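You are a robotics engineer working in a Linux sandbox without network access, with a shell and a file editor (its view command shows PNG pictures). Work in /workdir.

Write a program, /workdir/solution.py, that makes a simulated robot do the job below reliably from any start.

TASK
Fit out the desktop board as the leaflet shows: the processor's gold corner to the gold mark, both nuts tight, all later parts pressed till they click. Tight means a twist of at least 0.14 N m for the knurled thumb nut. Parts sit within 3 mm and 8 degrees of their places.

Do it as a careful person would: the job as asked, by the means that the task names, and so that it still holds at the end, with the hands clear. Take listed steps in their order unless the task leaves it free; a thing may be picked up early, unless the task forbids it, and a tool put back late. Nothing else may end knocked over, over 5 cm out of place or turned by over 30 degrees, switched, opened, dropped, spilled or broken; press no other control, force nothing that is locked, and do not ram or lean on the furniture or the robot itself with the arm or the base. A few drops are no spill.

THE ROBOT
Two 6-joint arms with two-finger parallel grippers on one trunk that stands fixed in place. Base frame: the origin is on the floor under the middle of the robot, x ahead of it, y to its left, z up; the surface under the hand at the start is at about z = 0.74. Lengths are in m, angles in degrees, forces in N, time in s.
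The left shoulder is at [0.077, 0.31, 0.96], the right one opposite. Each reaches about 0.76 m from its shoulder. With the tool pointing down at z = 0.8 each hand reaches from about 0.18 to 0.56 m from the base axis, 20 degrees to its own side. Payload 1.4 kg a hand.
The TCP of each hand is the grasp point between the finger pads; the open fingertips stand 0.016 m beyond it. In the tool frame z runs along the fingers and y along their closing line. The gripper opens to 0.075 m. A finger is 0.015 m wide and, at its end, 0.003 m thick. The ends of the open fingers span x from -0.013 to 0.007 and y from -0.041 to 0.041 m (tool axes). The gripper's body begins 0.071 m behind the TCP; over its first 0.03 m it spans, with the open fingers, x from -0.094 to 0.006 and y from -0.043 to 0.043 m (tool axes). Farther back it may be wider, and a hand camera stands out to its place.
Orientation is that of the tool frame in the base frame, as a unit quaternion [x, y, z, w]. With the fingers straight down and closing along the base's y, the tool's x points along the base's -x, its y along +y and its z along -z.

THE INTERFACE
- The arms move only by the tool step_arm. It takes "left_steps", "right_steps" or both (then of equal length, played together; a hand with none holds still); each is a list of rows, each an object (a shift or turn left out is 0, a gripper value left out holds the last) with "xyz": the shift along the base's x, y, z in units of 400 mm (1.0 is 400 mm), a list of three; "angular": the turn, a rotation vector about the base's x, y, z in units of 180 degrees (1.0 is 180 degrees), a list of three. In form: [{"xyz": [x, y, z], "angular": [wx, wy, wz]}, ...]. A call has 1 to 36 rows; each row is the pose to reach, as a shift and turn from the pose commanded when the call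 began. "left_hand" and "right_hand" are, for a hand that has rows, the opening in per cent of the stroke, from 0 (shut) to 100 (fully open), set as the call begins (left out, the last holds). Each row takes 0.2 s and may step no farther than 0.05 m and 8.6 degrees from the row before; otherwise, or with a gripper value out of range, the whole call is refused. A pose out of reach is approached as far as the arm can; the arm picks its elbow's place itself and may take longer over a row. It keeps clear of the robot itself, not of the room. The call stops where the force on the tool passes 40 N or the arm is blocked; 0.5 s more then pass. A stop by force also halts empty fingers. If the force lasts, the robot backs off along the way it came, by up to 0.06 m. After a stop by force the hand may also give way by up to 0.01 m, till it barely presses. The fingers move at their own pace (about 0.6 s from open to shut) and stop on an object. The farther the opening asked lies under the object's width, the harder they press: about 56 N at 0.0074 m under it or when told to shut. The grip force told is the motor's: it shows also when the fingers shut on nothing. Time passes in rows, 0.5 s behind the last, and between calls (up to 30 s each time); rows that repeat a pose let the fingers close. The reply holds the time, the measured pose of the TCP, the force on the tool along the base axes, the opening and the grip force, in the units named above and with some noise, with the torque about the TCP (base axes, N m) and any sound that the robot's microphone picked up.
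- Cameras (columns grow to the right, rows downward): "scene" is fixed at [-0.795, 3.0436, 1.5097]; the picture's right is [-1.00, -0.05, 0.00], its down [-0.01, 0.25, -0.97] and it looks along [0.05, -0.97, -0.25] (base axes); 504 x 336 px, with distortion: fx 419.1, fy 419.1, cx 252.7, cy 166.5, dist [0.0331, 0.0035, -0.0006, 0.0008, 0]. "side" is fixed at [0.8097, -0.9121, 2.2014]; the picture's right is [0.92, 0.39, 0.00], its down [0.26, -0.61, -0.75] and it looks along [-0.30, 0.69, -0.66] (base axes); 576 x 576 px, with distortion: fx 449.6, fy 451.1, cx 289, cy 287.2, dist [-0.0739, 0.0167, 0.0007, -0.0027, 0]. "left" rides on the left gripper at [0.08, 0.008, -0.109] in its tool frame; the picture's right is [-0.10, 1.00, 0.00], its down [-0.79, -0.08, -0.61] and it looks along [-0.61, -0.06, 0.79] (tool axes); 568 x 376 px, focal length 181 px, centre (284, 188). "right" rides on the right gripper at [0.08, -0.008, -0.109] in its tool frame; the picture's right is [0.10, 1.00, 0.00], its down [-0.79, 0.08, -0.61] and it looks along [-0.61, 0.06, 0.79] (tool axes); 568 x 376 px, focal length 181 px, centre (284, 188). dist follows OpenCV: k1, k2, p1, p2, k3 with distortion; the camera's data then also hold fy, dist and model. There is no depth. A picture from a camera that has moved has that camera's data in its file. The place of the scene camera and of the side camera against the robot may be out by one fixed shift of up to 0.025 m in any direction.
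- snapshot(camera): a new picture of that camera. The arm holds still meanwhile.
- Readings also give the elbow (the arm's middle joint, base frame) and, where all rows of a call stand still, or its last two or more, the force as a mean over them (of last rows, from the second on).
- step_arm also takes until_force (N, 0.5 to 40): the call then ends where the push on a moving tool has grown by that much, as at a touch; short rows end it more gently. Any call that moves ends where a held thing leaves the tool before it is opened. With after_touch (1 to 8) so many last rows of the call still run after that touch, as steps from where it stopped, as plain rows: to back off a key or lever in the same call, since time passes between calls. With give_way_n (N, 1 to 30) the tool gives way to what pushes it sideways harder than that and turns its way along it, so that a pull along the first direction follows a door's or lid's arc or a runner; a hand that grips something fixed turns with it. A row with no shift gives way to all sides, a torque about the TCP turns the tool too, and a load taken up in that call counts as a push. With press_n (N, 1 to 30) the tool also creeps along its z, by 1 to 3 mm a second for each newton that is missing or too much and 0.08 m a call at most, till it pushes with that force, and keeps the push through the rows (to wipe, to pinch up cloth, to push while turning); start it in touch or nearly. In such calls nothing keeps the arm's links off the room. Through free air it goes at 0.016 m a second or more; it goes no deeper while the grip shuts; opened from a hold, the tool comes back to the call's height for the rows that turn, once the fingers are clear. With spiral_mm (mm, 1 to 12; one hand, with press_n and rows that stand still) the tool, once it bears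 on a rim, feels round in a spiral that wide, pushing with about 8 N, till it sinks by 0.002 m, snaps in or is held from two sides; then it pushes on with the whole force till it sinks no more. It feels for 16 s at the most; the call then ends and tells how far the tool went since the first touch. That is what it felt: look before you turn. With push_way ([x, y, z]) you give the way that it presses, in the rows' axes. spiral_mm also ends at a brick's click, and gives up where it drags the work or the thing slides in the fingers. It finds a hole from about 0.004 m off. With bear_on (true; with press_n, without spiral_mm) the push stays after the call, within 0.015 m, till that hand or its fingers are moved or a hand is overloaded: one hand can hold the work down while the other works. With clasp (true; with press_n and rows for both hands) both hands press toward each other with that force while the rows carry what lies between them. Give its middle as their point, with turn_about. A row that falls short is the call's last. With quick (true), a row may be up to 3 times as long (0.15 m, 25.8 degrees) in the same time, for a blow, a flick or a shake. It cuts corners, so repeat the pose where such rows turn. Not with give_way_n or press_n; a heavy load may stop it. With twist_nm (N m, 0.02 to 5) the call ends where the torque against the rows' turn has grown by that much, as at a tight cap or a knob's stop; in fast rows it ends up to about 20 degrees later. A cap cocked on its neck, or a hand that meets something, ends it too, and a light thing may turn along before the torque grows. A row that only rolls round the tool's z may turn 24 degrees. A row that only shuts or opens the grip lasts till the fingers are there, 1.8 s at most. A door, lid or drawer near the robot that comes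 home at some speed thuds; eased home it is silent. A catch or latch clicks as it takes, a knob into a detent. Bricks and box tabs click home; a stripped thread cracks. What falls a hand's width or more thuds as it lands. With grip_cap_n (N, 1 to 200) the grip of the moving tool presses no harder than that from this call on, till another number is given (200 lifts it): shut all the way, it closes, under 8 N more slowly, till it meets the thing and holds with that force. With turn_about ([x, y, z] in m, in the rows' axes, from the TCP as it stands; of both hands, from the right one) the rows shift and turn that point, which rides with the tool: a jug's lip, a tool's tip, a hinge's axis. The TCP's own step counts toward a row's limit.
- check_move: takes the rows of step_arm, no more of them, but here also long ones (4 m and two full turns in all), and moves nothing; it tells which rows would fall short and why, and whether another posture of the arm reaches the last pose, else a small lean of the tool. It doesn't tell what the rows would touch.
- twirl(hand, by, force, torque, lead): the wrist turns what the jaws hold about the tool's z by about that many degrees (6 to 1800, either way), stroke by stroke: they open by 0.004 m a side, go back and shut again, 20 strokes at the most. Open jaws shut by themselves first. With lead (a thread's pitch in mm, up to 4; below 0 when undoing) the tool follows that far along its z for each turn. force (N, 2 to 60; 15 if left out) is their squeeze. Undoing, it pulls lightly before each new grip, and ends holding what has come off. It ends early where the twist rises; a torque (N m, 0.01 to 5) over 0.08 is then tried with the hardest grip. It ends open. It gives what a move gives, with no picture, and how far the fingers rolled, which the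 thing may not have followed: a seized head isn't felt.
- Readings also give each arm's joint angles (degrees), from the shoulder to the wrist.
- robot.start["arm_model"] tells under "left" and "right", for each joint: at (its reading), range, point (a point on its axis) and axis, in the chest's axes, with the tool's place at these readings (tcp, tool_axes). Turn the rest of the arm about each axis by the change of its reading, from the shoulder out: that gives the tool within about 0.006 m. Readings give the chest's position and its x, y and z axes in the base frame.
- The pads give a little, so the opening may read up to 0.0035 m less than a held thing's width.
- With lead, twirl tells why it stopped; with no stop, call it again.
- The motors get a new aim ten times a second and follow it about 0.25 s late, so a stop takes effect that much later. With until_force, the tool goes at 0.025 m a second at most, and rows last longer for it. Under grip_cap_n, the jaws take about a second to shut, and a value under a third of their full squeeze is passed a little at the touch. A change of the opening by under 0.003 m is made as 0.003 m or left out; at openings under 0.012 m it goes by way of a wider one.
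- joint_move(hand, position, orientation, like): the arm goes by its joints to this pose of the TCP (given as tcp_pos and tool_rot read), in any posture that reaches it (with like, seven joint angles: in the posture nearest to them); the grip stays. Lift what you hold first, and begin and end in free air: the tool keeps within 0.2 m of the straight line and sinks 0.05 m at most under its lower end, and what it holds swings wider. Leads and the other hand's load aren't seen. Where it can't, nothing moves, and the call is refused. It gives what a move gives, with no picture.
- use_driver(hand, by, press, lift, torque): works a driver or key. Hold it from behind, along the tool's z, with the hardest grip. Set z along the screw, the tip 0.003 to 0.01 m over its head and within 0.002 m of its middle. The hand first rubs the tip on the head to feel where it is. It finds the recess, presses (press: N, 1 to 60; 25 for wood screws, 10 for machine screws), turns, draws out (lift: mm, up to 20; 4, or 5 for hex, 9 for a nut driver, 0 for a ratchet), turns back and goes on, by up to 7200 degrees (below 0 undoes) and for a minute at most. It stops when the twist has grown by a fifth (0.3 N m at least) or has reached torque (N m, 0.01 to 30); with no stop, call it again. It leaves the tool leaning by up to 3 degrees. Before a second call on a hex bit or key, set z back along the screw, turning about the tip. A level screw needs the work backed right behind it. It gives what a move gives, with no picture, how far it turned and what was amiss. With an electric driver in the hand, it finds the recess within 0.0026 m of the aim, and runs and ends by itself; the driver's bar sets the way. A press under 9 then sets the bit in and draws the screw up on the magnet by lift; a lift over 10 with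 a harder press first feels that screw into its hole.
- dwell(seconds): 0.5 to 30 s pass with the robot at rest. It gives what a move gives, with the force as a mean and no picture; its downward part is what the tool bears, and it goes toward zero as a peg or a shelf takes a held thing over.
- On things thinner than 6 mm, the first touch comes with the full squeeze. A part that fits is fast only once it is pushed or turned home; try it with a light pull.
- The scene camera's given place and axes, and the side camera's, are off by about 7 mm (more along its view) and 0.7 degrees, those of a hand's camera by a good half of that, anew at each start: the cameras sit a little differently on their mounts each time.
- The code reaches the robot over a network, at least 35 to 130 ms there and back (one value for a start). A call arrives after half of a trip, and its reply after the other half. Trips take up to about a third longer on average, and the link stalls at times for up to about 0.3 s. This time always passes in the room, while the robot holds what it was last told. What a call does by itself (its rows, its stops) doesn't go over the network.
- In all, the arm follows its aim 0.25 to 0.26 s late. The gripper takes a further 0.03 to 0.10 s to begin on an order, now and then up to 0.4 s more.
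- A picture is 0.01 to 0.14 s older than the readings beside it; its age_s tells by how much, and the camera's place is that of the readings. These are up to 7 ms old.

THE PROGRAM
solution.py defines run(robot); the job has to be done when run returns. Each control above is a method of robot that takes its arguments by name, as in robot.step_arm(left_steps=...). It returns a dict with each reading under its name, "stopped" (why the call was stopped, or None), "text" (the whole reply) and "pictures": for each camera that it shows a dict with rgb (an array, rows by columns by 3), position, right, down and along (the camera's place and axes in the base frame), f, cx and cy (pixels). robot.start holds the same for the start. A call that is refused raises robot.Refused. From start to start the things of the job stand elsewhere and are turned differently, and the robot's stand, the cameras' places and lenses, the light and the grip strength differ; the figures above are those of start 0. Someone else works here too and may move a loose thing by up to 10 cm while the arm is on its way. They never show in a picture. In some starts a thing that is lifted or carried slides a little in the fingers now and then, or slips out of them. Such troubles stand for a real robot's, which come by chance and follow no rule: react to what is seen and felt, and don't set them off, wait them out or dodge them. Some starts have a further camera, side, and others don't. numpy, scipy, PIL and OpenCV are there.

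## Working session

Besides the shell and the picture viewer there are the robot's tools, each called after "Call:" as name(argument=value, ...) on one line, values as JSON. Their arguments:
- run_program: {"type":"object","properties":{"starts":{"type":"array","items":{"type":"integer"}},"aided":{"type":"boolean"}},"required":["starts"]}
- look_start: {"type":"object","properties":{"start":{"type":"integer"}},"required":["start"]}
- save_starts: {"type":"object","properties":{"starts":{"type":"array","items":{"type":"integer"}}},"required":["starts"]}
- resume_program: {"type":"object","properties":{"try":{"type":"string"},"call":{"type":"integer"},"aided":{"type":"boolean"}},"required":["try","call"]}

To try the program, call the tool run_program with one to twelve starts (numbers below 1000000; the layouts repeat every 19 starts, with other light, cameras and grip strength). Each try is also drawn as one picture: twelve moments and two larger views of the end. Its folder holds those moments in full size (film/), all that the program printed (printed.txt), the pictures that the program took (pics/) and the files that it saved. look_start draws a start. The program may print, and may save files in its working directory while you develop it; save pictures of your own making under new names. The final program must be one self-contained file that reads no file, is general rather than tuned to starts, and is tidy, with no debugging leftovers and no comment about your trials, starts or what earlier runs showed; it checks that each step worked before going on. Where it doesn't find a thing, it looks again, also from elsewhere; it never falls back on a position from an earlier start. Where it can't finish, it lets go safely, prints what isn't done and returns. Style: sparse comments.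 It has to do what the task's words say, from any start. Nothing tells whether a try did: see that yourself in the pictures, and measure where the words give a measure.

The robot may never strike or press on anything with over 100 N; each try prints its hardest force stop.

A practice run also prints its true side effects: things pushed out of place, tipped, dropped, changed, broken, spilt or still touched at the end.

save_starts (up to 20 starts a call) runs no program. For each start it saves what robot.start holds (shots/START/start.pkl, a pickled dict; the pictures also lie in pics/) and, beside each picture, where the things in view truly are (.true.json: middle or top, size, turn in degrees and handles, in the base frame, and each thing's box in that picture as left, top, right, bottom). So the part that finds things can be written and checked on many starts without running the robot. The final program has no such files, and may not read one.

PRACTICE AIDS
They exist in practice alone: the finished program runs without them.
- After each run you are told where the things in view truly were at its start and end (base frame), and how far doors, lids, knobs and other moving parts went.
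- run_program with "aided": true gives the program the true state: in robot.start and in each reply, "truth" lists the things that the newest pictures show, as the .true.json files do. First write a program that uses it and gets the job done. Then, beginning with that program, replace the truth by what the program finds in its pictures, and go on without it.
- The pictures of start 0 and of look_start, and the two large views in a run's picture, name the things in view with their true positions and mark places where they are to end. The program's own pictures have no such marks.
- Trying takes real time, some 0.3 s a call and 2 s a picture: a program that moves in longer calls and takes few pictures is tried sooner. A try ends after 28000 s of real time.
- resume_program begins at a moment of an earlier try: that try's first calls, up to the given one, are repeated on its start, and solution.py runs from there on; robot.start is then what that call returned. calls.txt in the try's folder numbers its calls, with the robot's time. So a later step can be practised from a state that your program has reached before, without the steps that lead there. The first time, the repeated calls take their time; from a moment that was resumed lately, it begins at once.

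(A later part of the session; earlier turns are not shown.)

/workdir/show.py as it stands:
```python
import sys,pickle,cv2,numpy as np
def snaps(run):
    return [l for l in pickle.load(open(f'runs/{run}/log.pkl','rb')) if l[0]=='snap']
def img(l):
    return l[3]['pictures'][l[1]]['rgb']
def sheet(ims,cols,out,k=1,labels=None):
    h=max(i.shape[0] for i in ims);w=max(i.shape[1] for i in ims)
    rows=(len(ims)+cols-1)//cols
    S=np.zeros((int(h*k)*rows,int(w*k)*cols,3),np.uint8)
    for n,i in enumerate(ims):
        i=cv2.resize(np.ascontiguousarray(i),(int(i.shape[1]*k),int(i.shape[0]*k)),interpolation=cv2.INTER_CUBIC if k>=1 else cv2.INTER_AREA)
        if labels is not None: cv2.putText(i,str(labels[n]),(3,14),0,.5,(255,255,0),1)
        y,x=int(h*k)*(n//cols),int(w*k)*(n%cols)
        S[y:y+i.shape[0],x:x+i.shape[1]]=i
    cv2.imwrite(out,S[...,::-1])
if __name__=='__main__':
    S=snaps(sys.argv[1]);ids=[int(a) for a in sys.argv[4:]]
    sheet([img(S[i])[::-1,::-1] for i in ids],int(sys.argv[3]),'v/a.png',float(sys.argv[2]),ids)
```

```bash
cd /workdir; cat xlib.py x2.py; cat pv.py tools/base.py
```

```text
E_POS=np.array([.3,1.4,.8,.95,1.0,.85])*DEG;E_NEG=-np.array([.35,1.6,1.0,.9,.85,.8])*DEG
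KP=np.array([66,66,66,30,9,9.]);MID=(E_POS+E_NEG)/2
class Lab:
    def __init__(s,robot):
        s.robot=robot;s.arms={k:Arm(robot,k) for k in SIDE};s.cal=Calibration({k:nominal_mount(k) for k in SIDE});s.V=[];s.held={k:None for k in SIDE};s.seated=[]
    def tool(s,a): return fk(a.side,s.cal.true_angles(a.side,a.q,a.lag))
    def Q(s,a,T):
        q,room=ik(a.side,T);assert room.min()>0,('reach',room);return s.cal.read_angles(a.side,q)
    def say(s,a):
        t=extra(a.reply)
        t=' | '.join(x for x in t.split(' | ') if 'allow a turn' not in x)
        if t: print('   !!',s.robot.n,t)
    def go(s,a,T,pace=1,**kw):
        q=s.Q(a,T);d=q-a.q;q=q+np.where(d>.3*DEG,E_POS,np.where(d<-.3*DEG,E_NEG,0));a.play(a.ramp(a.aim,q,pace)+[q],**kw);s.say(a)
    def line(s,a,T,step=.006,**kw):
        T0=s.tool(a);d=difference(T,T0);n=max(2,int(max(norm(d[:3])/step,norm(d[3:])/(3*DEG))))
        qs=[a.q]+[s.Q(a,moved(T0,d*(k+1)/n))+(a.q-s.Q(a,T0))*(1-(k+1)/n) for k in range(n)];path=[];e=a.aim-a.q
        for p,q in zip(qs,qs[1:]):
            w=np.clip(abs(q-p)/(.05*DEG),0,1);e=e+w*(np.where(q>p,E_POS,E_NEG)-e)*.8;path.append(q+e)
        a.play(path+path[-1:],**kw);s.say(a)
    def look(s,a,add=True,tag='',board=True):
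        cal=s.cal;v=a.picture();v.n=s.robot.n;cov=cal.predict(v);sd=np.sqrt(np.diag(cov));mt=cal.mount(a.side)
        mask=lambda th:cv2.dilate((render(th,cal.mount(a.side),(0,0,WIDTH,HEIGHT),1)[3]>=0).astype(np.uint8),np.ones((5,5)))
        if not s.held[a.side] and v.opening>.02 and len(cal.fingers[a.side])<6:
            v.blocked[232:]=1;cam=v.camera;v.camera=mt;f=Fit(fingers(v.opening),np.eye(4),spread(8,.8),[v],rounds=(1,1) if cal.fingers[a.side] else (3,2,1,1))
            if f.share>.6: cal.add_fingers(a.side,inv(mt)@f.T,np.linalg.inv(np.linalg.inv(f.information+np.linalg.inv(spread(30,5)))+spread(.2,.2)));cal.solve();cov=cal.predict(v)
            else: v.camera=cam
        v.blocked=mask([(palm(v.opening),np.eye(4))]);v.hand=[(fingers(v.opening),v.tool)]
        v.board=cal.board;v.fit=None
        if board:
            oth=v.hand+([(s.held[a.side][0],v.tool@s.held[a.side][1])] if s.held[a.side] else [])+[(m,cal.board@T) for m,T in s.seated]
            if not cal.sightings[v.side]:
                cand=search_board(v)[:2]+[cal.board];f=max([Fit(BOARD,cal.board,cov,[v],oth,rounds=(3,2,2,1,1),start=T) for T in cand],key=lambda f:f.share)
            else: f=Fit(BOARD,cal.board,cov*(4 if add else 30),[v],oth,rounds=(2,1,1) if sd[:3].max()>.002 or not add else (1,1))
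            (print if not tag or f.share<.55 else lambda *a:0)(s.robot.n,tag,'d',mmdeg(difference(f.T,cal.board)),'share %.2f n %d'%(f.share,f.count))
            if f.share>.5:
                v.fit=f;rel=inv(f.T)@v.camera
                if add: cal.add_board(v,f);cal.solve(3)
                v.camera=cal.board@rel;v.tool=v.camera@inv(cal.mount(a.side));v.hand=[(v.hand[0][0],v.tool)];v.board=cal.board
        s.V.append(dict(plain(v),blocked=None,hand=None,fit=None,tag=tag,held=s.held[a.side] and s.held[a.side][1]));return v
    def inhand(s,a,v,sd=(1.5,2),rounds=(1,1)):
        m,G=s.held[a.side];A=np.kron(np.eye(2),v.tool[:3,:3]);cov=A@spread(np.array([1,.3,1])*sd[0],np.array([.3,1,.3])*sd[1])@A.T
        f=Fit(m,v.tool@G,cov,[v],v.hand+[(BOARD,v.board)]+[(k,v.board@T) for k,T in s.seated],rounds=rounds)
        G2=inv(v.tool)@f.T;v.note='inhand %s sh %.2f'%(mmdeg(difference(G2,G)),f.share);s.held[a.side]=(m,G2);return f.T
    def drive(s,a,path,**kw):
        full=[];last=a.aim
        for q in path: full+=a.ramp(last,q);last=q
        a.play(full,**kw);s.say(a)
    def hover(s,a,qg,up,which=np.ones(6,bool),sg=np.array([1,1,1,-1,1,1]),amount=np.array([1,2.5,2,2,1.5,1.5])*DEG):
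        """run-up to qg with joint 2 held back by up; returns the miss"""
        if not hasattr(a,'e'): a.e=np.where(sg>0,E_POS,E_NEG)
        g=qg-np.array([0,up,0,0,0,0]);back=np.where(sg>0,E_NEG,E_POS)
        if not which[2]: amount=amount*[1,0,1,1,1,1]
        rest=a.q+MID*0;p0=np.where(which,g-sg*amount+back,rest);p1=np.where(which,g-sg*amount+a.e,rest);p2=np.where(which,g+a.e,rest)
        s.drive(a,[p0,p0]+list(np.linspace(p1,p2,6))+[p2]);miss=g-a.q;a.e=a.e+.5*np.where(which,miss,0);return miss
    def lateral(s,a,qg,point):
        J=jacobian(a.side,qg,point);d=J@(a.q-qg);return d-J[:,1]*d[2]/J[2,1]
    def approach(s,a,T,point,up=.012,tol=.0005,tries=5,qg=None):
        qg=s.Q(a,T) if qg is None else qg;J=jacobian(a.side,qg,point);up=up/abs(J[2,1]);which=np.ones(6,bool);goal=qg.copy();out=[]
        for k in range(tries):
            s.hover(a,goal,up,which);d=s.lateral(a,qg,point);out.append(mmdeg(d)[:2].round(1).tolist())
            if norm(d[:2])<tol: break
            A=(J-np.outer(J[:,1],J[2]/J[2,1]))[:2,3:5];dq=-np.linalg.solve(A,d[:2]);which=np.zeros(6,bool);which[3:5]=norm(A.T)*abs(dq)>tol*.6
            goal=a.q.copy();goal[3:5]+=dq
        print('    approach',out,'rot',(d[3:]/DEG).round(1),'height %.1f'%((J@(a.q-qg))[2]*1e3));return qg
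    def descend(s,a,qg,over=0,step=.3*DEG):
        q=a.q.copy();e=E_POS[1];path=[]
        for x in np.r_[np.arange(q[1],qg[1]+over,step),qg[1]+over]: p=q.copy();p[1]=x+e;path.append(p)
        s.drive(a,path+path[-1:])
    def push(s,a,q,F,point,rows=4,M=(0,0,0),**kw):
        J=jacobian(a.side,q,point);e=J.T@np.r_[F,M]/KP;s.drive(a,list(np.linspace(a.aim,q+e,rows+1)[1:])+[q+e]*2,**kw)
    def survey(s,a):
        k=-SIDE[a.side]
        s.go(a,pose(pointing(15*k*DEG,30*DEG),(.44,-.12*k-.02*(k<0),.95)));s.look(a)
        for y,t,r,p in((45,10,-50,(.46,-.10,.90)),(10,45,20,(.58,-.12,.89)),(30,15,80,(.45,-.13,.91)),(70,35,0,(.47,-.02,.88)),(20,-5,-20,(.42,-.12,.87))):
            s.go(a,pose(pointing(y*k*DEG,t*DEG,r*k*DEG),(p[0],p[1]*k-.04*(k<0),p[2])));s.look(a)
    def grip(s,a,o,**kw): a.play([a.aim]*4,opening=o,**kw);s.say(a);print('    grip',a.opening,a.reply[a.side+'_finger_force'])
def save(L,name='state'): V=L.V;L.V=[];dump(L,name+'.pkl');L.V=V;dump((V,LOG),'log.pkl');print('saved',name,L.robot.n)
def resume(robot,path):
    L=undump(path);L.robot=Spy(robot,L.robot)
    for a in L.arms.values(): a.robot=L.robot
    return L
def run(robot):
    robot=Spy(robot);L=Lab(robot);R=L.arms['right'];A=L.arms['left'];cal=L.cal
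    try:
        L.go(A,pose(pointing(20*DEG),(.3,.42,.98)));L.survey(R)
        cpu=Model(processor());P=pose(rz(6*DEG),(.324,-.253,.753));G=pose(pointing(90*DEG),(0,0,.0146+.002))
        for h,r in((.07,(4,3,2,1,1)),(.022,(2,1,1))):
            L.go(R,shifted(P@G,h*Z),opening=.06);v=L.look(R,False,board=h>.05)
            f=Fit(cpu,P,np.diag(np.r_[.01,.01,.002,.005,.005,.1]**2),[v],v.hand,rounds=r);P=f.T;print('cpu',P[:3,3]*1e3,rotvec(P[:3,:3])/DEG,f.share,f.count)
        qg=L.approach(R,P@G,P[:3,3],.012,.001);L.descend(R,qg,-.15*DEG)
        for k in range(4):
            v=L.look(R,False,board=False);f=Fit(cpu,P,spread(2,.5),[v],v.hand,rounds=(1,1));d=difference(v.tool,f.T@G);print('at grasp',mmdeg(difference(f.T,P)),mmdeg(d),f.share)
            if d[2]<.0007: break
            L.drive(R,[R.aim+np.array([0,d[2]/.3*.7,0,0,0,0])]*2)
        L.grip(R,0);L.held['right']=(cpu,inv(v.tool)@f.T);L.held['right'][1][1,3]=0;v=L.look(R,False,board=False);L.inhand(R,v,(2,4),rounds=(2,1,1));print(v.note)
        L.go(R,shifted(L.tool(R),.06*Z),.5);v=L.look(R,False,board=False);L.inhand(R,v);print(v.note,mmdeg(difference(inv(L.held['right'][1]),G)))
        seat=lambda d:cal.board@pose(p=(-.048+d[0]*MM,-.015+d[1]*MM,.003+d[2]*MM))
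        aim=lambda d:seat(d)@inv(L.held['right'][1])
        def where(tag,add=True):
            v=L.look(R,add,tag);T=L.inhand(R,v,(.5,1));d=difference(inv(v.board)@T,pose(p=(-.048,-.015,.003)));print(robot.n,' >>',tag,mmdeg(d),'F',R.force,v.note);return v,T
        L.go(R,aim((0,0,70)));where('high');save(L,'held')
        for k,off in enumerate([(0,0),(0,0),(.8,0),(0,-.8),(-1.5,0),(0,1.5),(1,1),(3,0),(-2,-2),(2,-3),(-1,1)]):
            print('=== trial',off);p=seat((0,0,3))[:3,3];qg=L.approach(R,aim((*off,3)),p,.010,.003);v,T=where('hover')
            J=jacobian('right',R.q,T[:3,3]);dq=np.linalg.solve(J,difference(seat((*off,3)),T)*[1,1,1,0,0,0]);print('   dq',dq/DEG)
            qg=R.q+dq;d=L.lateral(R,qg,p)
            if norm(d[:2])>.0004:
              for t in range(5):
                J=jacobian('right',qg,p);Am=(J-np.outer(J[:,1],J[2]/J[2,1]))[:2,3:5];dq=-np.linalg.solve(Am,d[:2]);which=np.zeros(6,bool);which[3:5]=norm(Am.T)*abs(dq)>.00025
                goal=R.q.copy();goal[3:5]+=dq;m=L.hover(R,goal,0,which);d=L.lateral(R,qg,p);print('    fine',which*1,m/DEG,mmdeg(d)[:2])
                if norm(d[:2])<.0004: break
              where('hover2')
            L.descend(R,qg,.8*DEG);where('down',False)
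            if k<7:
                L.push(R,R.q+[0,1.4*DEG,0,0,0,0],(0,0,-10),p);where('press',False)
            else:
                t=R.reply['t'];R.play([R.aim]*3,press_n=8,spiral_mm=[6,6,10,4][k-7],push_way=[0,0,-1]);L.say(R);print('time',R.reply['t']-t);where('spiral',False)
                R.aim=R.q;R.play(R.ramp(R.aim,L.Q(R,aim((0,0,90))),.5));print('lifted',mmdeg(difference(fk('right',R.q),fk('right',R.aim))))
                T=fk('right',R.aim);R.take(robot.joint_move(hand='right',position=list(T[:3,3]),orientation=list(Rotation.from_matrix(T[:3,:3]).as_quat())));L.say(R);print('resync',mmdeg(difference(fk('right',R.q),T)))
            L.go(R,aim((0,0,25)),.5)
    finally: save(L)
# pv.py RUN n1 n2 ... : centre crops of the pictures
import sys,glob,cv2,numpy as np
run=glob.glob('runs/%s*'%sys.argv[1])[0];fs=sorted(f for f in glob.glob(run+'/pics/*.png') if '/000_' not in f)
ids=[a for a in sys.argv[2:] if '=' not in a];o=dict(a.split('=') for a in sys.argv[2:] if '=' in a)
w,h,k,c,cy=int(o.get('w',160)),int(o.get('h',120)),float(o.get('k',4)),int(o.get('c',3)),int(o.get('cy',165));out=[]
for i in ids:
    f=fs[int(i)];im=cv2.imread(f)[max(0,cy-h//2):cy+h//2,max(0,284-w//2):284+w//2][::-1,::-1]
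    im=cv2.resize((255*(im/255)**.7).astype(np.uint8),None,fx=k,fy=k,interpolation=cv2.INTER_CUBIC);cv2.putText(im,i+':'+f.split('/')[-1][:-4],(4,18),0,.6,(0,255,255),2);out.append(im)
while len(out)%c: out.append(out[0]*0)
cv2.imwrite('v/a.png',np.vstack([np.hstack(out[i:i+c]) for i in range(0,len(out),c)]))
import sys,os,glob,pickle,time
os.chdir('/workdir');sys.path.insert(0,'/workdir')
for _f in sorted(glob.glob('src/[a-y]_*.py')): exec(compile(open(_f).read(),_f,'exec'))
from show import snaps,img,sheet
np.set_printoptions(precision=2,suppress=True,linewidth=170)
def gam(im,g=.6): return (255*np.clip(im/255,0,1)**g).astype(np.uint8)
def load8():
    ids,C=pickle.load(open('poses8.pkl','rb'));S=snaps('004_start8');return [img(S[i]) for i in ids],C
def outline(im,things,C,frame,k=5,g=.6,col=(255,255,0)):
    u0,v0,u1,v1=frame
    o=cv2.resize(gam(im[v0:v1,u0:u1],g),None,fx=k,fy=k,interpolation=cv2.INTER_CUBIC)
    if things:
        c,f,n,ow=render(things,C,frame,k);c=c[f]
        e=np.zeros(f.shape,bool);e[1:]|=abs(c[1:]-c[:-1]).max(2)>3;e[:,1:]|=abs(c[:,1:]-c[:,:-1]).max(2)>3
        o[e]=(o[e]*.45+np.array(col)*.55).astype(np.uint8)
    return o[::-1,::-1]
sys.modules['sol']=sys.modules['__main__']
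def mmdeg(d): return np.r_[d[:3]*1e3,d[3:]/DEG]
```

View /workdir/v/leaflet.png

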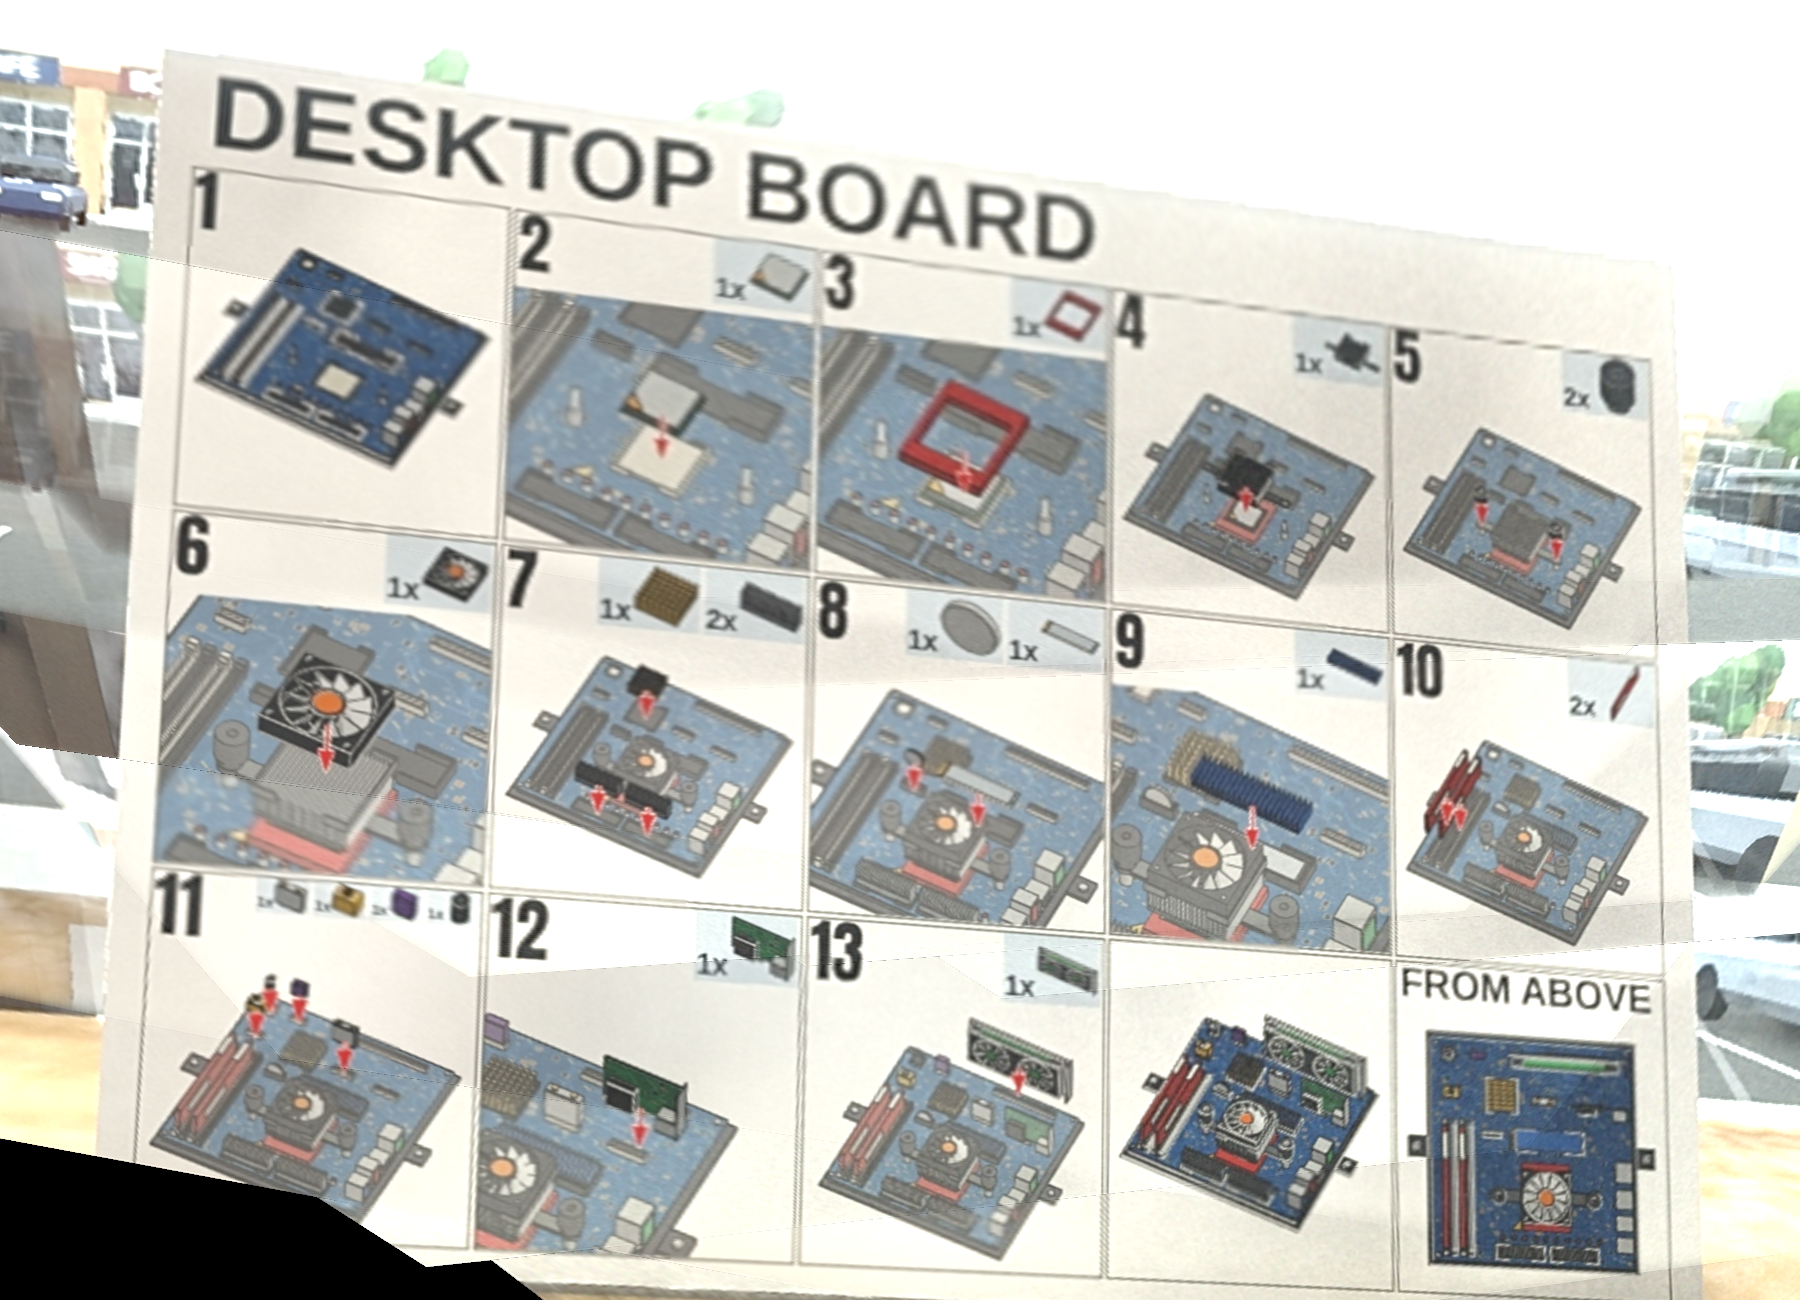

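View /workdir/v/mosaic8.png

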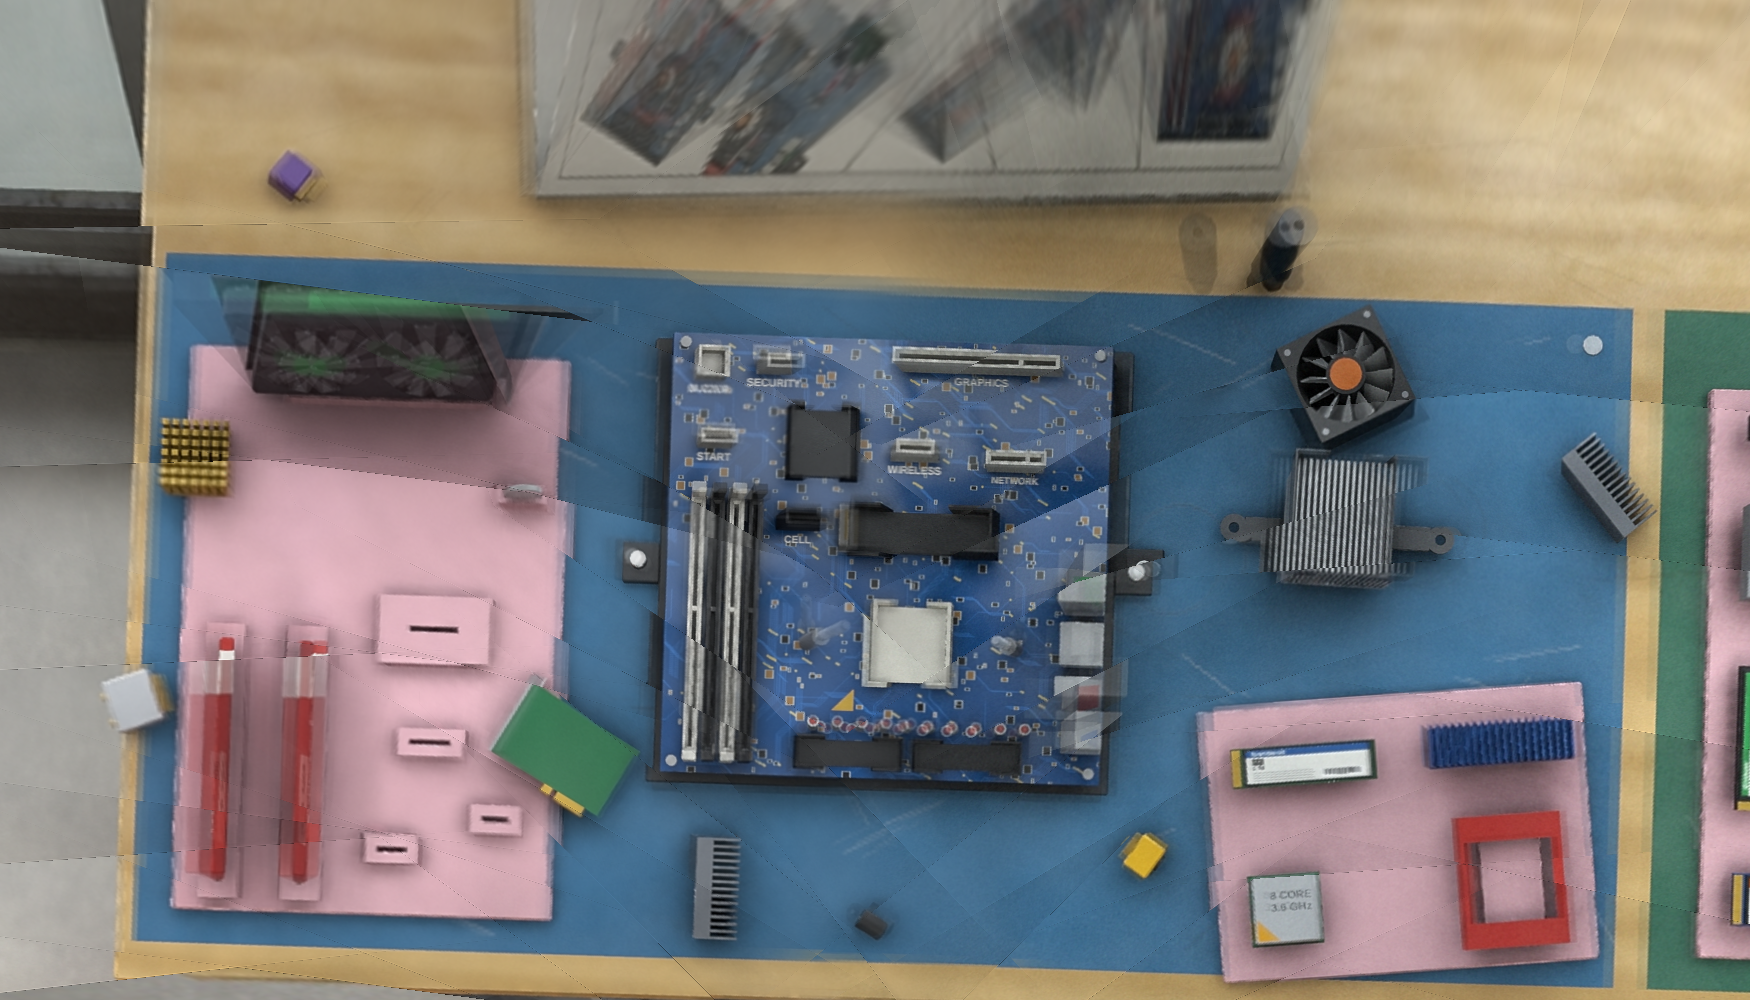

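```bash
cd /workdir; cat tab.py; python tab.py | head -120; ls runs; ls shots/0 shots/0/pics; cat shots/0/pics/000_right.true.json | head -60
```

```text
import json,glob,pickle
for s in range(19):
    th={}
    for f in glob.glob(f'shots/{s}/pics/*.true.json'):
        for t in json.load(open(f))['things']:
            th[(t['name'],tuple(t['centre']))]=t
    d=pickle.load(open(f'shots/{s}/start.pkl','rb'))
    print('==',s,list(d['pictures']),d['left_tcp_pos'],d['right_tcp_pos'],d['chest position'])
    for k in sorted(th):
        t=th[k]; print('   ',t['name'],t['centre'],t['size'],t['yaw'],t['tilt'],t['foot_top_z'],{a:b for a,b in t.items() if a not in('name','centre','size','yaw','tilt','foot_top_z','box')} or '')
== 0 ['scene', 'right', 'left', 'side'] [0.2643, 0.4536, 0.9926] [0.3126, -0.1174, 0.9727] [-0.0, -0.0001, 0.9598]
    cooler fan [0.595, -0.271, 0.747] [0.058, 0.058, 0.015] 56.0 0 [0.74, 0.755] 
    desktop processor [0.407, -0.19, 0.756] [0.04, 0.04, 0.007] -89.0 0 [0.753, 0.76] 
    drive heat sink [0.493, -0.314, 0.758] [0.08, 0.022, 0.011] -89.0 0 [0.753, 0.764] 
    fast network card [0.44, 0.233, 0.75] [0.069, 0.016, 0.054] -141.0 90 [0.738, 0.762] 
    finned cooler [0.392, -0.056, 0.757] [0.132, 0.062, 0.034] -97.0 0 [0.74, 0.774] 
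    knurled thumb nut [0.62, -0.183, 0.752] [0.02, 0.02, 0.024] -167.0 0 [0.74, 0.764] 
    knurled thumb nut [0.735, -0.017, 0.752] [0.02, 0.02, 0.024] -45.0 0 [0.74, 0.764] 
    long heat sink [0.376, 0.062, 0.747] [0.056, 0.014, 0.024] 50.0 90 [0.74, 0.754] 
    long heat sink [0.702, -0.184, 0.747] [0.056, 0.014, 0.024] 73.0 90 [0.74, 0.754] 
    red memory stick [0.435, 0.355, 0.763] [0.007, 0.133, 0.034] -91.0 0 [0.746, 0.78] 
    red memory stick [0.435, 0.401, 0.763] [0.007, 0.133, 0.034] -91.0 0 [0.746, 0.78] 
    socket frame [0.417, -0.317, 0.757] [0.058, 0.074, 0.008] -89.0 0 [0.753, 0.761] 
    square heat sink [0.712, 0.308, 0.747] [0.036, 0.036, 0.015] 173.0 0 [0.74, 0.755] 
    stick drive [0.488, -0.204, 0.755] [0.08, 0.022, 0.004] -89.0 0 [0.753, 0.757] 
    twin fan video card [0.647, 0.318, 0.781] [0.147, 0.017, 0.07] -91.0 0 [0.746, 0.816] 
    wireless module [0.422, 0.147, 0.747] [0.03, 0.009, 0.032] 1.0 90 [0.74, 0.753] 
== 1 ['scene', 'right', 'left', 'side'] [0.2888, 0.4166, 0.9978] [0.3051, -0.2496, 1.0145] [-0.0, 0.0001, 0.9599]
    cooler fan [0.742, -0.361, 0.747] [0.058, 0.058, 0.015] 123.0 0 [0.74, 0.755] 
    desktop processor [0.404, -0.282, 0.756] [0.04, 0.04, 0.007] -93.0 0 [0.753, 0.76] 
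    drive heat sink [0.48, -0.412, 0.758] [0.08, 0.022, 0.011] -93.0 0 [0.753, 0.764] 
    fast network card [0.443, 0.335, 0.747] [0.069, 0.016, 0.054] -175.0 102 [0.729, 0.765] 
    finned cooler [0.572, -0.335, 0.757] [0.132, 0.062, 0.034] -87.0 0 [0.74, 0.774] 
    knurled thumb nut [0.363, -0.155, 0.752] [0.02, 0.02, 0.024] -63.0 0 [0.74, 0.764] 
    knurled thumb nut [0.698, -0.263, 0.752] [0.02, 0.02, 0.024] -160.0 0 [0.74, 0.764] 
    long heat sink [0.362, -0.002, 0.747] [0.056, 0.014, 0.024] -30.0 90 [0.74, 0.754] 
    long heat sink [0.585, -0.241, 0.747] [0.056, 0.014, 0.024] 30.0 90 [0.74, 0.754] 
    red memory stick [0.425, 0.248, 0.763] [0.007, 0.133, 0.034] -93.0 0 [0.746, 0.78] 
    red memory stick [0.428, 0.293, 0.763] [0.007, 0.133, 0.034] -93.0 0 [0.746, 0.78] 
    socket frame [0.404, -0.409, 0.757] [0.058, 0.074, 0.008] -93.0 0 [0.753, 0.761] 
    square heat sink [0.573, 0.325, 0.75] [0.036, 0.036, 0.015] 84.0 9 [0.74, 0.761] 
    stick drive [0.483, -0.302, 0.755] [0.08, 0.022, 0.004] -93.0 0 [0.753, 0.757] 
    twin fan video card [0.635, 0.201, 0.781] [0.147, 0.017, 0.07] -93.0 0 [0.746, 0.816] 
    wireless module [0.353, -0.077, 0.744] [0.03, 0.009, 0.032] -29.0 90 [0.74, 0.749] 
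== 2 ['scene', 'right', 'left', 'side'] [0.2669, 0.0617, 1.0024] [0.3124, -0.2409, 0.9989] [0.0002, -0.0002, 0.9601]
    cooler fan [0.778, -0.393, 0.747] [0.058, 0.058, 0.015] -141.0 0 [0.74, 0.755] 
    desktop processor [0.405, -0.244, 0.756] [0.04, 0.04, 0.007] -87.0 0 [0.753, 0.76] 
    drive heat sink [0.495, -0.365, 0.758] [0.08, 0.022, 0.011] -87.0 0 [0.753, 0.764] 
    fast network card [0.47, 0.263, 0.753] [0.069, 0.016, 0.054] -13.0 90 [0.745, 0.761] 
    finned cooler [0.639, -0.194, 0.757] [0.132, 0.062, 0.034] 88.0 0 [0.74, 0.774] 
    knurled thumb nut [0.603, -0.347, 0.752] [0.02, 0.02, 0.024] 35.0 0 [0.74, 0.764] 
    knurled thumb nut [0.666, 0.084, 0.752] [0.02, 0.02, 0.024] 16.0 0 [0.74, 0.764] 
    long heat sink [0.282, 0.268, 0.747] [0.056, 0.014, 0.024] 92.0 90 [0.74, 0.754] 
    long heat sink [0.637, -0.406, 0.747] [0.056, 0.014, 0.024] 20.0 90 [0.74, 0.754] 
    red memory stick [0.397, 0.346, 0.763] [0.007, 0.133, 0.034] -89.0 0 [0.746, 0.78] 
    red memory stick [0.398, 0.3, 0.763] [0.007, 0.133, 0.034] -89.0 0 [0.746, 0.78] 
    socket frame [0.419, -0.37, 0.757] [0.058, 0.074, 0.008] -87.0 0 [0.753, 0.761] 
    square heat sink [0.609, 0.147, 0.75] [0.036, 0.036, 0.015] -164.0 7 [0.74, 0.761] 
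    stick drive [0.486, -0.256, 0.755] [0.08, 0.022, 0.004] -87.0 0 [0.753, 0.757] 
    twin fan video card [0.611, 0.271, 0.781] [0.147, 0.017, 0.07] -89.0 0 [0.746, 0.816] 
    wireless module [0.321, 0.066, 0.744] [0.03, 0.009, 0.032] -88.0 90 [0.74, 0.749] 
== 3 ['scene', 'right', 'left', 'side'] [0.2618, 0.0716, 0.9945] [0.3422, -0.1973, 0.9717] [-0.0001, 0.0002, 0.96]
    cooler fan [0.683, -0.307, 0.747] [0.058, 0.058, 0.015] -86.0 0 [0.74, 0.755] 
    desktop processor [0.337, -0.31, 0.756] [0.04, 0.04, 0.007] -89.0 0 [0.753, 0.76] 
    drive heat sink [0.422, -0.435, 0.758] [0.08, 0.022, 0.011] -89.0 0 [0.753, 0.764] 
    fast network card [0.326, 0.056, 0.745] [0.069, 0.016, 0.054] -162.0 90 [0.733, 0.757] 
    finned cooler [0.541, -0.313, 0.757] [0.132, 0.062, 0.034] -93.0 0 [0.74, 0.774] 
    knurled thumb nut [0.613, -0.233, 0.752] [0.02, 0.02, 0.024] 138.0 0 [0.74, 0.764] 
    knurled thumb nut [0.713, -0.474, 0.752] [0.02, 0.02, 0.024] -158.0 0 [0.74, 0.764] 
    long heat sink [0.336, -0.034, 0.747] [0.056, 0.014, 0.024] 72.0 90 [0.74, 0.754] 
    long heat sink [0.519, -0.443, 0.747] [0.056, 0.014, 0.024] 168.0 90 [0.74, 0.754] 
    red memory stick [0.385, 0.255, 0.763] [0.007, 0.133, 0.034] -91.0 0 [0.746, 0.78] 
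    red memory stick [0.386, 0.301, 0.763] [0.007, 0.133, 0.034] -91.0 0 [0.746, 0.78] 
    security module [0.296, 0.108, 0.746] [0.018, 0.008, 0.024] 150.0 71 [0.738, 0.754] 
    socket frame [0.346, -0.437, 0.757] [0.058, 0.074, 0.008] -89.0 0 [0.753, 0.761] 
    stick drive [0.417, -0.325, 0.755] [0.08, 0.022, 0.004] -89.0 0 [0.753, 0.757] 
    twin fan video card [0.597, 0.219, 0.781] [0.147, 0.017, 0.07] -91.0 0 [0.746, 0.816] 
    wireless module [0.462, 0.12, 0.749] [0.03, 0.009, 0.032] -34.0 90 [0.745, 0.754] 
== 4 ['scene', 'right', 'left', 'side'] [0.3166, 0.1126, 0.9724] [0.3503, -0.2433, 0.9718] [-0.0003, -0.0003, 0.9599]
    clock cell [0.542, 0.179, 0.755] [0.019, 0.003, 0.019] -90.0 0 [0.745, 0.764] 
    cooler fan [0.607, -0.365, 0.747] [0.058, 0.058, 0.015] 58.0 0 [0.74, 0.755] 
    desktop processor [0.328, -0.268, 0.756] [0.04, 0.04, 0.007] -91.0 0 [0.753, 0.76] 
    drive heat sink [0.41, -0.394, 0.758] [0.08, 0.022, 0.011] -91.0 0 [0.753, 0.764] 
    fast network card [0.321, 0.142, 0.745] [0.069, 0.016, 0.054] -165.0 90 [0.733, 0.757] 
    finned cooler [0.517, -0.298, 0.757] [0.132, 0.062, 0.034] -89.0 0 [0.74, 0.774] 
    knurled thumb nut [0.361, -0.086, 0.752] [0.02, 0.02, 0.024] 55.0 0 [0.74, 0.764] 
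    knurled thumb nut [0.429, -0.184, 0.752] [0.02, 0.02, 0.024] -23.0 0 [0.74, 0.764] 
    long heat sink [0.29, 0.264, 0.75] [0.056, 0.014, 0.024] -82.0 103 [0.74, 0.759] 
    long heat sink [0.634, -0.234, 0.747] [0.056, 0.014, 0.024] 174.0 90 [0.74, 0.754] 
    red memory stick [0.388, 0.295, 0.763] [0.007, 0.133, 0.034] -90.0 0 [0.746, 0.78] 
    red memory stick [0.388, 0.341, 0.763] [0.007, 0.133, 0.034] -90.0 0 [0.746, 0.78] 
    socket frame [0.334, -0.395, 0.757] [0.058, 0.074, 0.008] -91.0 0 [0.753, 0.761] 
    square heat sink [0.497, 0.352, 0.752] [0.036, 0.036, 0.015] -13.0 0 [0.745, 0.76] 
    stick drive [0.408, -0.284, 0.755] [0.08, 0.022, 0.004] -91.0 0 [0.753, 0.757] 
    twin fan video card [0.601, 0.261, 0.781] [0.147, 0.017, 0.07] -90.0 0 [0.746, 0.816] 
== 5 ['scene', 'right', 'left', 'side'] [0.313, 0.1128, 0.9733] [0.3403, -0.1976, 0.9716] [0.0002, -0.0, 0.9601]
    cooler fan [0.656, -0.292, 0.747] [0.058, 0.058, 0.015] 92.0 0 [0.74, 0.755] 
    desktop processor [0.42, -0.32, 0.756] [0.04, 0.04, 0.007] -103.0 0 [0.753, 0.76] 
    drive heat sink [0.472, -0.461, 0.758] [0.08, 0.022, 0.011] -103.0 0 [0.753, 0.764] 
    fast network card [0.365, -0.031, 0.745] [0.069, 0.016, 0.054] 127.0 90 [0.733, 0.757] 
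    finned cooler [0.59, -0.433, 0.757] [0.132, 0.062, 0.034] 91.0 0 [0.74, 0.774] 
    knurled thumb nut [0.509, -0.238, 0.752] [0.02, 0.02, 0.024] -97.0 0 [0.74, 0.764] 
    knurled thumb nut [0.641, -0.228, 0.752] [0.02, 0.02, 0.024] 175.0 0 [0.74, 0.764] 
    long heat sink [0.349, 0.17, 0.752] [0.056, 0.014, 0.024] 102.0 90 [0.745, 0.759] 
    long heat sink [0.73, -0.439, 0.747] [0.056, 0.014, 0.024] -24.0 90 [0.74, 0.754] 
    red memory stick [0.434, 0.248, 0.763] [0.007, 0.133, 0.034] -95.0 0 [0.746, 0.78] 
    red memory stick [0.438, 0.294, 0.763] [0.007, 0.133, 0.034] -95.0 0 [0.746, 0.78] 
    socket frame [0.398, -0.445, 0.757] [0.058, 0.074, 0.008] -103.0 0 [0.753, 0.761] 
    square heat sink [0.602, 0.283, 0.752] [0.036, 0.036, 0.015] -18.0 0 [0.745, 0.76] 
    stick drive [0.495, -0.353, 0.755] [0.08, 0.022, 0.004] -103.0 0 [0.753, 0.757] 
    twin fan video card [0.643, 0.197, 0.781] [0.147, 0.017, 0.07] -95.0 0 [0.746, 0.816] 
    wireless module [0.529, 0.22, 0.749] [0.03, 0.009, 0.032] 138.0 90 [0.745, 0.754] 
== 6 ['scene', 'right', 'left', 'side'] [0.3171, 0.0974, 0.973] [0.2866, -0.1695, 1.0299] [-0.0001, 0.0, 0.96]
    clock cell [0.542, 0.129, 0.755] [0.019, 0.003, 0.019] -90.0 0 [0.745, 0.764] 
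    cooler fan [0.518, -0.364, 0.747] [0.058, 0.058, 0.015] 105.0 0 [0.74, 0.755] 
    desktop processor [0.345, -0.293, 0.756] [0.04, 0.04, 0.007] -90.0 0 [0.753, 0.76] 
    drive heat sink [0.428, -0.419, 0.758] [0.08, 0.022, 0.011] -90.0 0 [0.753, 0.764] 
    fast network card [0.417, 0.15, 0.75] [0.069, 0.016, 0.054] 174.0 90 [0.738, 0.762] 
    finned cooler [0.325, -0.126, 0.757] [0.132, 0.062, 0.034] 84.0 0 [0.74, 0.774] 
    knurled thumb nut [0.575, -0.282, 0.752] [0.02, 0.02, 0.024] 156.0 0 [0.74, 0.764] 
    knurled thumb nut [0.651, -0.232, 0.752] [0.02, 0.02, 0.024] -140.0 0 [0.74, 0.764] 
    long heat sink [0.289, 0.153, 0.75] [0.056, 0.014, 0.024] 24.0 87 [0.74, 0.761] 
    long heat sink [0.641, -0.305, 0.747] [0.056, 0.014, 0.024] -134.0 90 [0.74, 0.754] 
    red memory stick [0.388, 0.245, 0.763] [0.007, 0.133, 0.034] -90.0 0 [0.746, 0.78] 
    red memory stick [0.388, 0.291, 0.763] [0.007, 0.133, 0.034] -90.0 0 [0.746, 0.78] 
    socket frame [0.352, -0.42, 0.757] [0.058, 0.074, 0.008] -90.0 0 [0.753, 0.761] 
    square heat sink [0.661, 0.24, 0.747] [0.036, 0.036, 0.015] 16.0 0 [0.74, 0.755] 
    stick drive [0.425, -0.309, 0.755] [0.08, 0.022, 0.004] -90.0 0 [0.753, 0.757] 
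    twin fan video card [0.601, 0.211, 0.781] [0.147, 0.017, 0.07] -90.0 0 [0.746, 0.816] 
== 7 ['scene', 'right', 'left', 'side'] [0.2695, -0.0258, 0.9748] [0.2735, -0.2843, 1.0081] [0.0, 0.0001, 0.96]
002_start1
003_start0
004_start8
005_start8
006_start8
007_start8
008_start8
009_start8
shots/0:
pics
start.pkl

shots/0/pics:
000_left.json
000_left.png
000_left.true.json
000_right.json
000_right.png
000_right.true.json
000_scene.json
000_scene.png
000_scene.true.json
000_side.json
000_side.png
000_side.true.json
{"time_s": 0.0, "things": [{"name": "desktop processor", "centre": [0.407, -0.19, 0.756], "size": [0.04, 0.04, 0.007], "yaw": -89.0, "tilt": 0, "foot_top_z": [0.753, 0.76], "box": [238, 141, 259, 163]}, {"name": "socket frame", "centre": [0.417, -0.317, 0.757], "size": [0.058, 0.074, 0.008], "yaw": -89.0, "tilt": 0, "foot_top_z": [0.753, 0.761], "box": [162, 127, 202, 167]}, {"name": "finned cooler", "centre": [0.392, -0.056, 0.757], "size": [0.132, 0.062, 0.034], "yaw": -97.0, "tilt": 0, "foot_top_z": [0.74, 0.774], "box": [284, 136, 347, 176]}, {"name": "knurled thumb nut", "centre": [0.735, -0.017, 0.752], "size": [0.02, 0.02, 0.024], "yaw": -45.0, "tilt": 0, "foot_top_z": [0.74, 0.764], "box": [299, 248, 305, 258]}, {"name": "knurled thumb nut", "centre": [0.62, -0.183, 0.752], "size": [0.02, 0.02, 0.024], "yaw": -167.0, "tilt": 0, "foot_top_z": [0.74, 0.764], "box": [246, 218, 254, 229]}, {"name": "cooler fan", "centre": [0.595, -0.271, 0.747], "size": [0.058, 0.058, 0.015], "yaw": 56.0, "tilt": 0, "foot_top_z": [0.74, 0.755]}, {"name": "red memory stick", "centre": [0.435, 0.401, 0.763], "size": [0.007, 0.133, 0.034], "yaw": -91.0, "tilt": 0, "foot_top_z": [0.746, 0.78], "box": [486, 174, 555, 228]}, {"name": "red memory stick", "centre": [0.435, 0.355, 0.763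], "size": [0.007, 0.133, 0.034], "yaw": -91.0, "tilt": 0, "foot_top_z": [0.746, 0.78], "box": [467, 171, 533, 225]}, {"name": "stick drive", "centre": [0.488, -0.204, 0.755], "size": [0.08, 0.022, 0.004], "yaw": -89.0, "tilt": 0, "foot_top_z": [0.753, 0.757], "box": [237, 179, 259, 189]}, {"name": "drive heat sink", "centre": [0.493, -0.314, 0.758], "size": [0.08, 0.022, 0.011], "yaw": -89.0, "tilt": 0, "foot_top_z": [0.753, 0.764], "box": [171, 173, 211, 188]}, {"name": "long heat sink", "centre": [0.702, -0.184, 0.747], "size": [0.056, 0.014, 0.024], "yaw": 73.0, "tilt": 90, "foot_top_z": [0.74, 0.754], "box": [239, 233, 260, 246]}, {"name": "long heat sink", "centre": [0.376, 0.062, 0.747], "size": [0.056, 0.014, 0.024], "yaw": 50.0, "tilt": 90, "foot_top_z": [0.74, 0.754], "box": [362, 139, 389, 168]}, {"name": "square heat sink", "centre": [0.712, 0.308, 0.747], "size": [0.036, 0.036, 0.015], "yaw": 173.0, "tilt": 0, "foot_top_z": [0.74, 0.755]}, {"name": "twin fan video card", "centre": [0.647, 0.318, 0.781], "size": [0.147, 0.017, 0.07], "yaw": -91.0, "tilt": 0, "foot_top_z": [0.746, 0.816], "box": [405, 245, 456, 273]}, {"name": "fast network card", "centre": [0.44, 0.233, 0.75], "size": [0.069, 0.016, 0.054], "yaw": -141.0, "tilt": 90, "foot_top_z": [0.738, 0.762], "box": [424, 173, 455, 206]}, {"name": "wireless module", "centre": [0.422, 0.147, 0.747], "size": [0.03, 0.009, 0.032], "yaw": 1.0, "tilt": 90, "foot_top_z": [0.74, 0.753], "box": [394, 171, 414, 186]}]}Traceback (most recent call last):
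  File "/workdir/tab.py", line 10, in <module>
    t=th[k]; print('   ',t['name'],t['centre'],t['size'],t['yaw'],t['tilt'],t['foot_top_z'],{a:b for a,b in t.items() if a not in('name','centre','size','yaw','tilt','foot_top_z','box')} or '')
             ~~~~~^^^^^^^^^^^^^^^^^^^^^^^^^^^^^^^^^^^^^^^^^^^^^^^^^^^^^^^^^^^^^^^^^^^^^^^^^^^^^^^^^^^^^^^^^^^^^^^^^^^^^^^^^^^^^^^^^^^^^^^^^^^^^^^^^^^^^^^^^^^^^^^^^^^^^^^^^^^^^^^^^^^^^^^^^^^^^^^
BrokenPipeError: [Errno 32] Broken pipe
```

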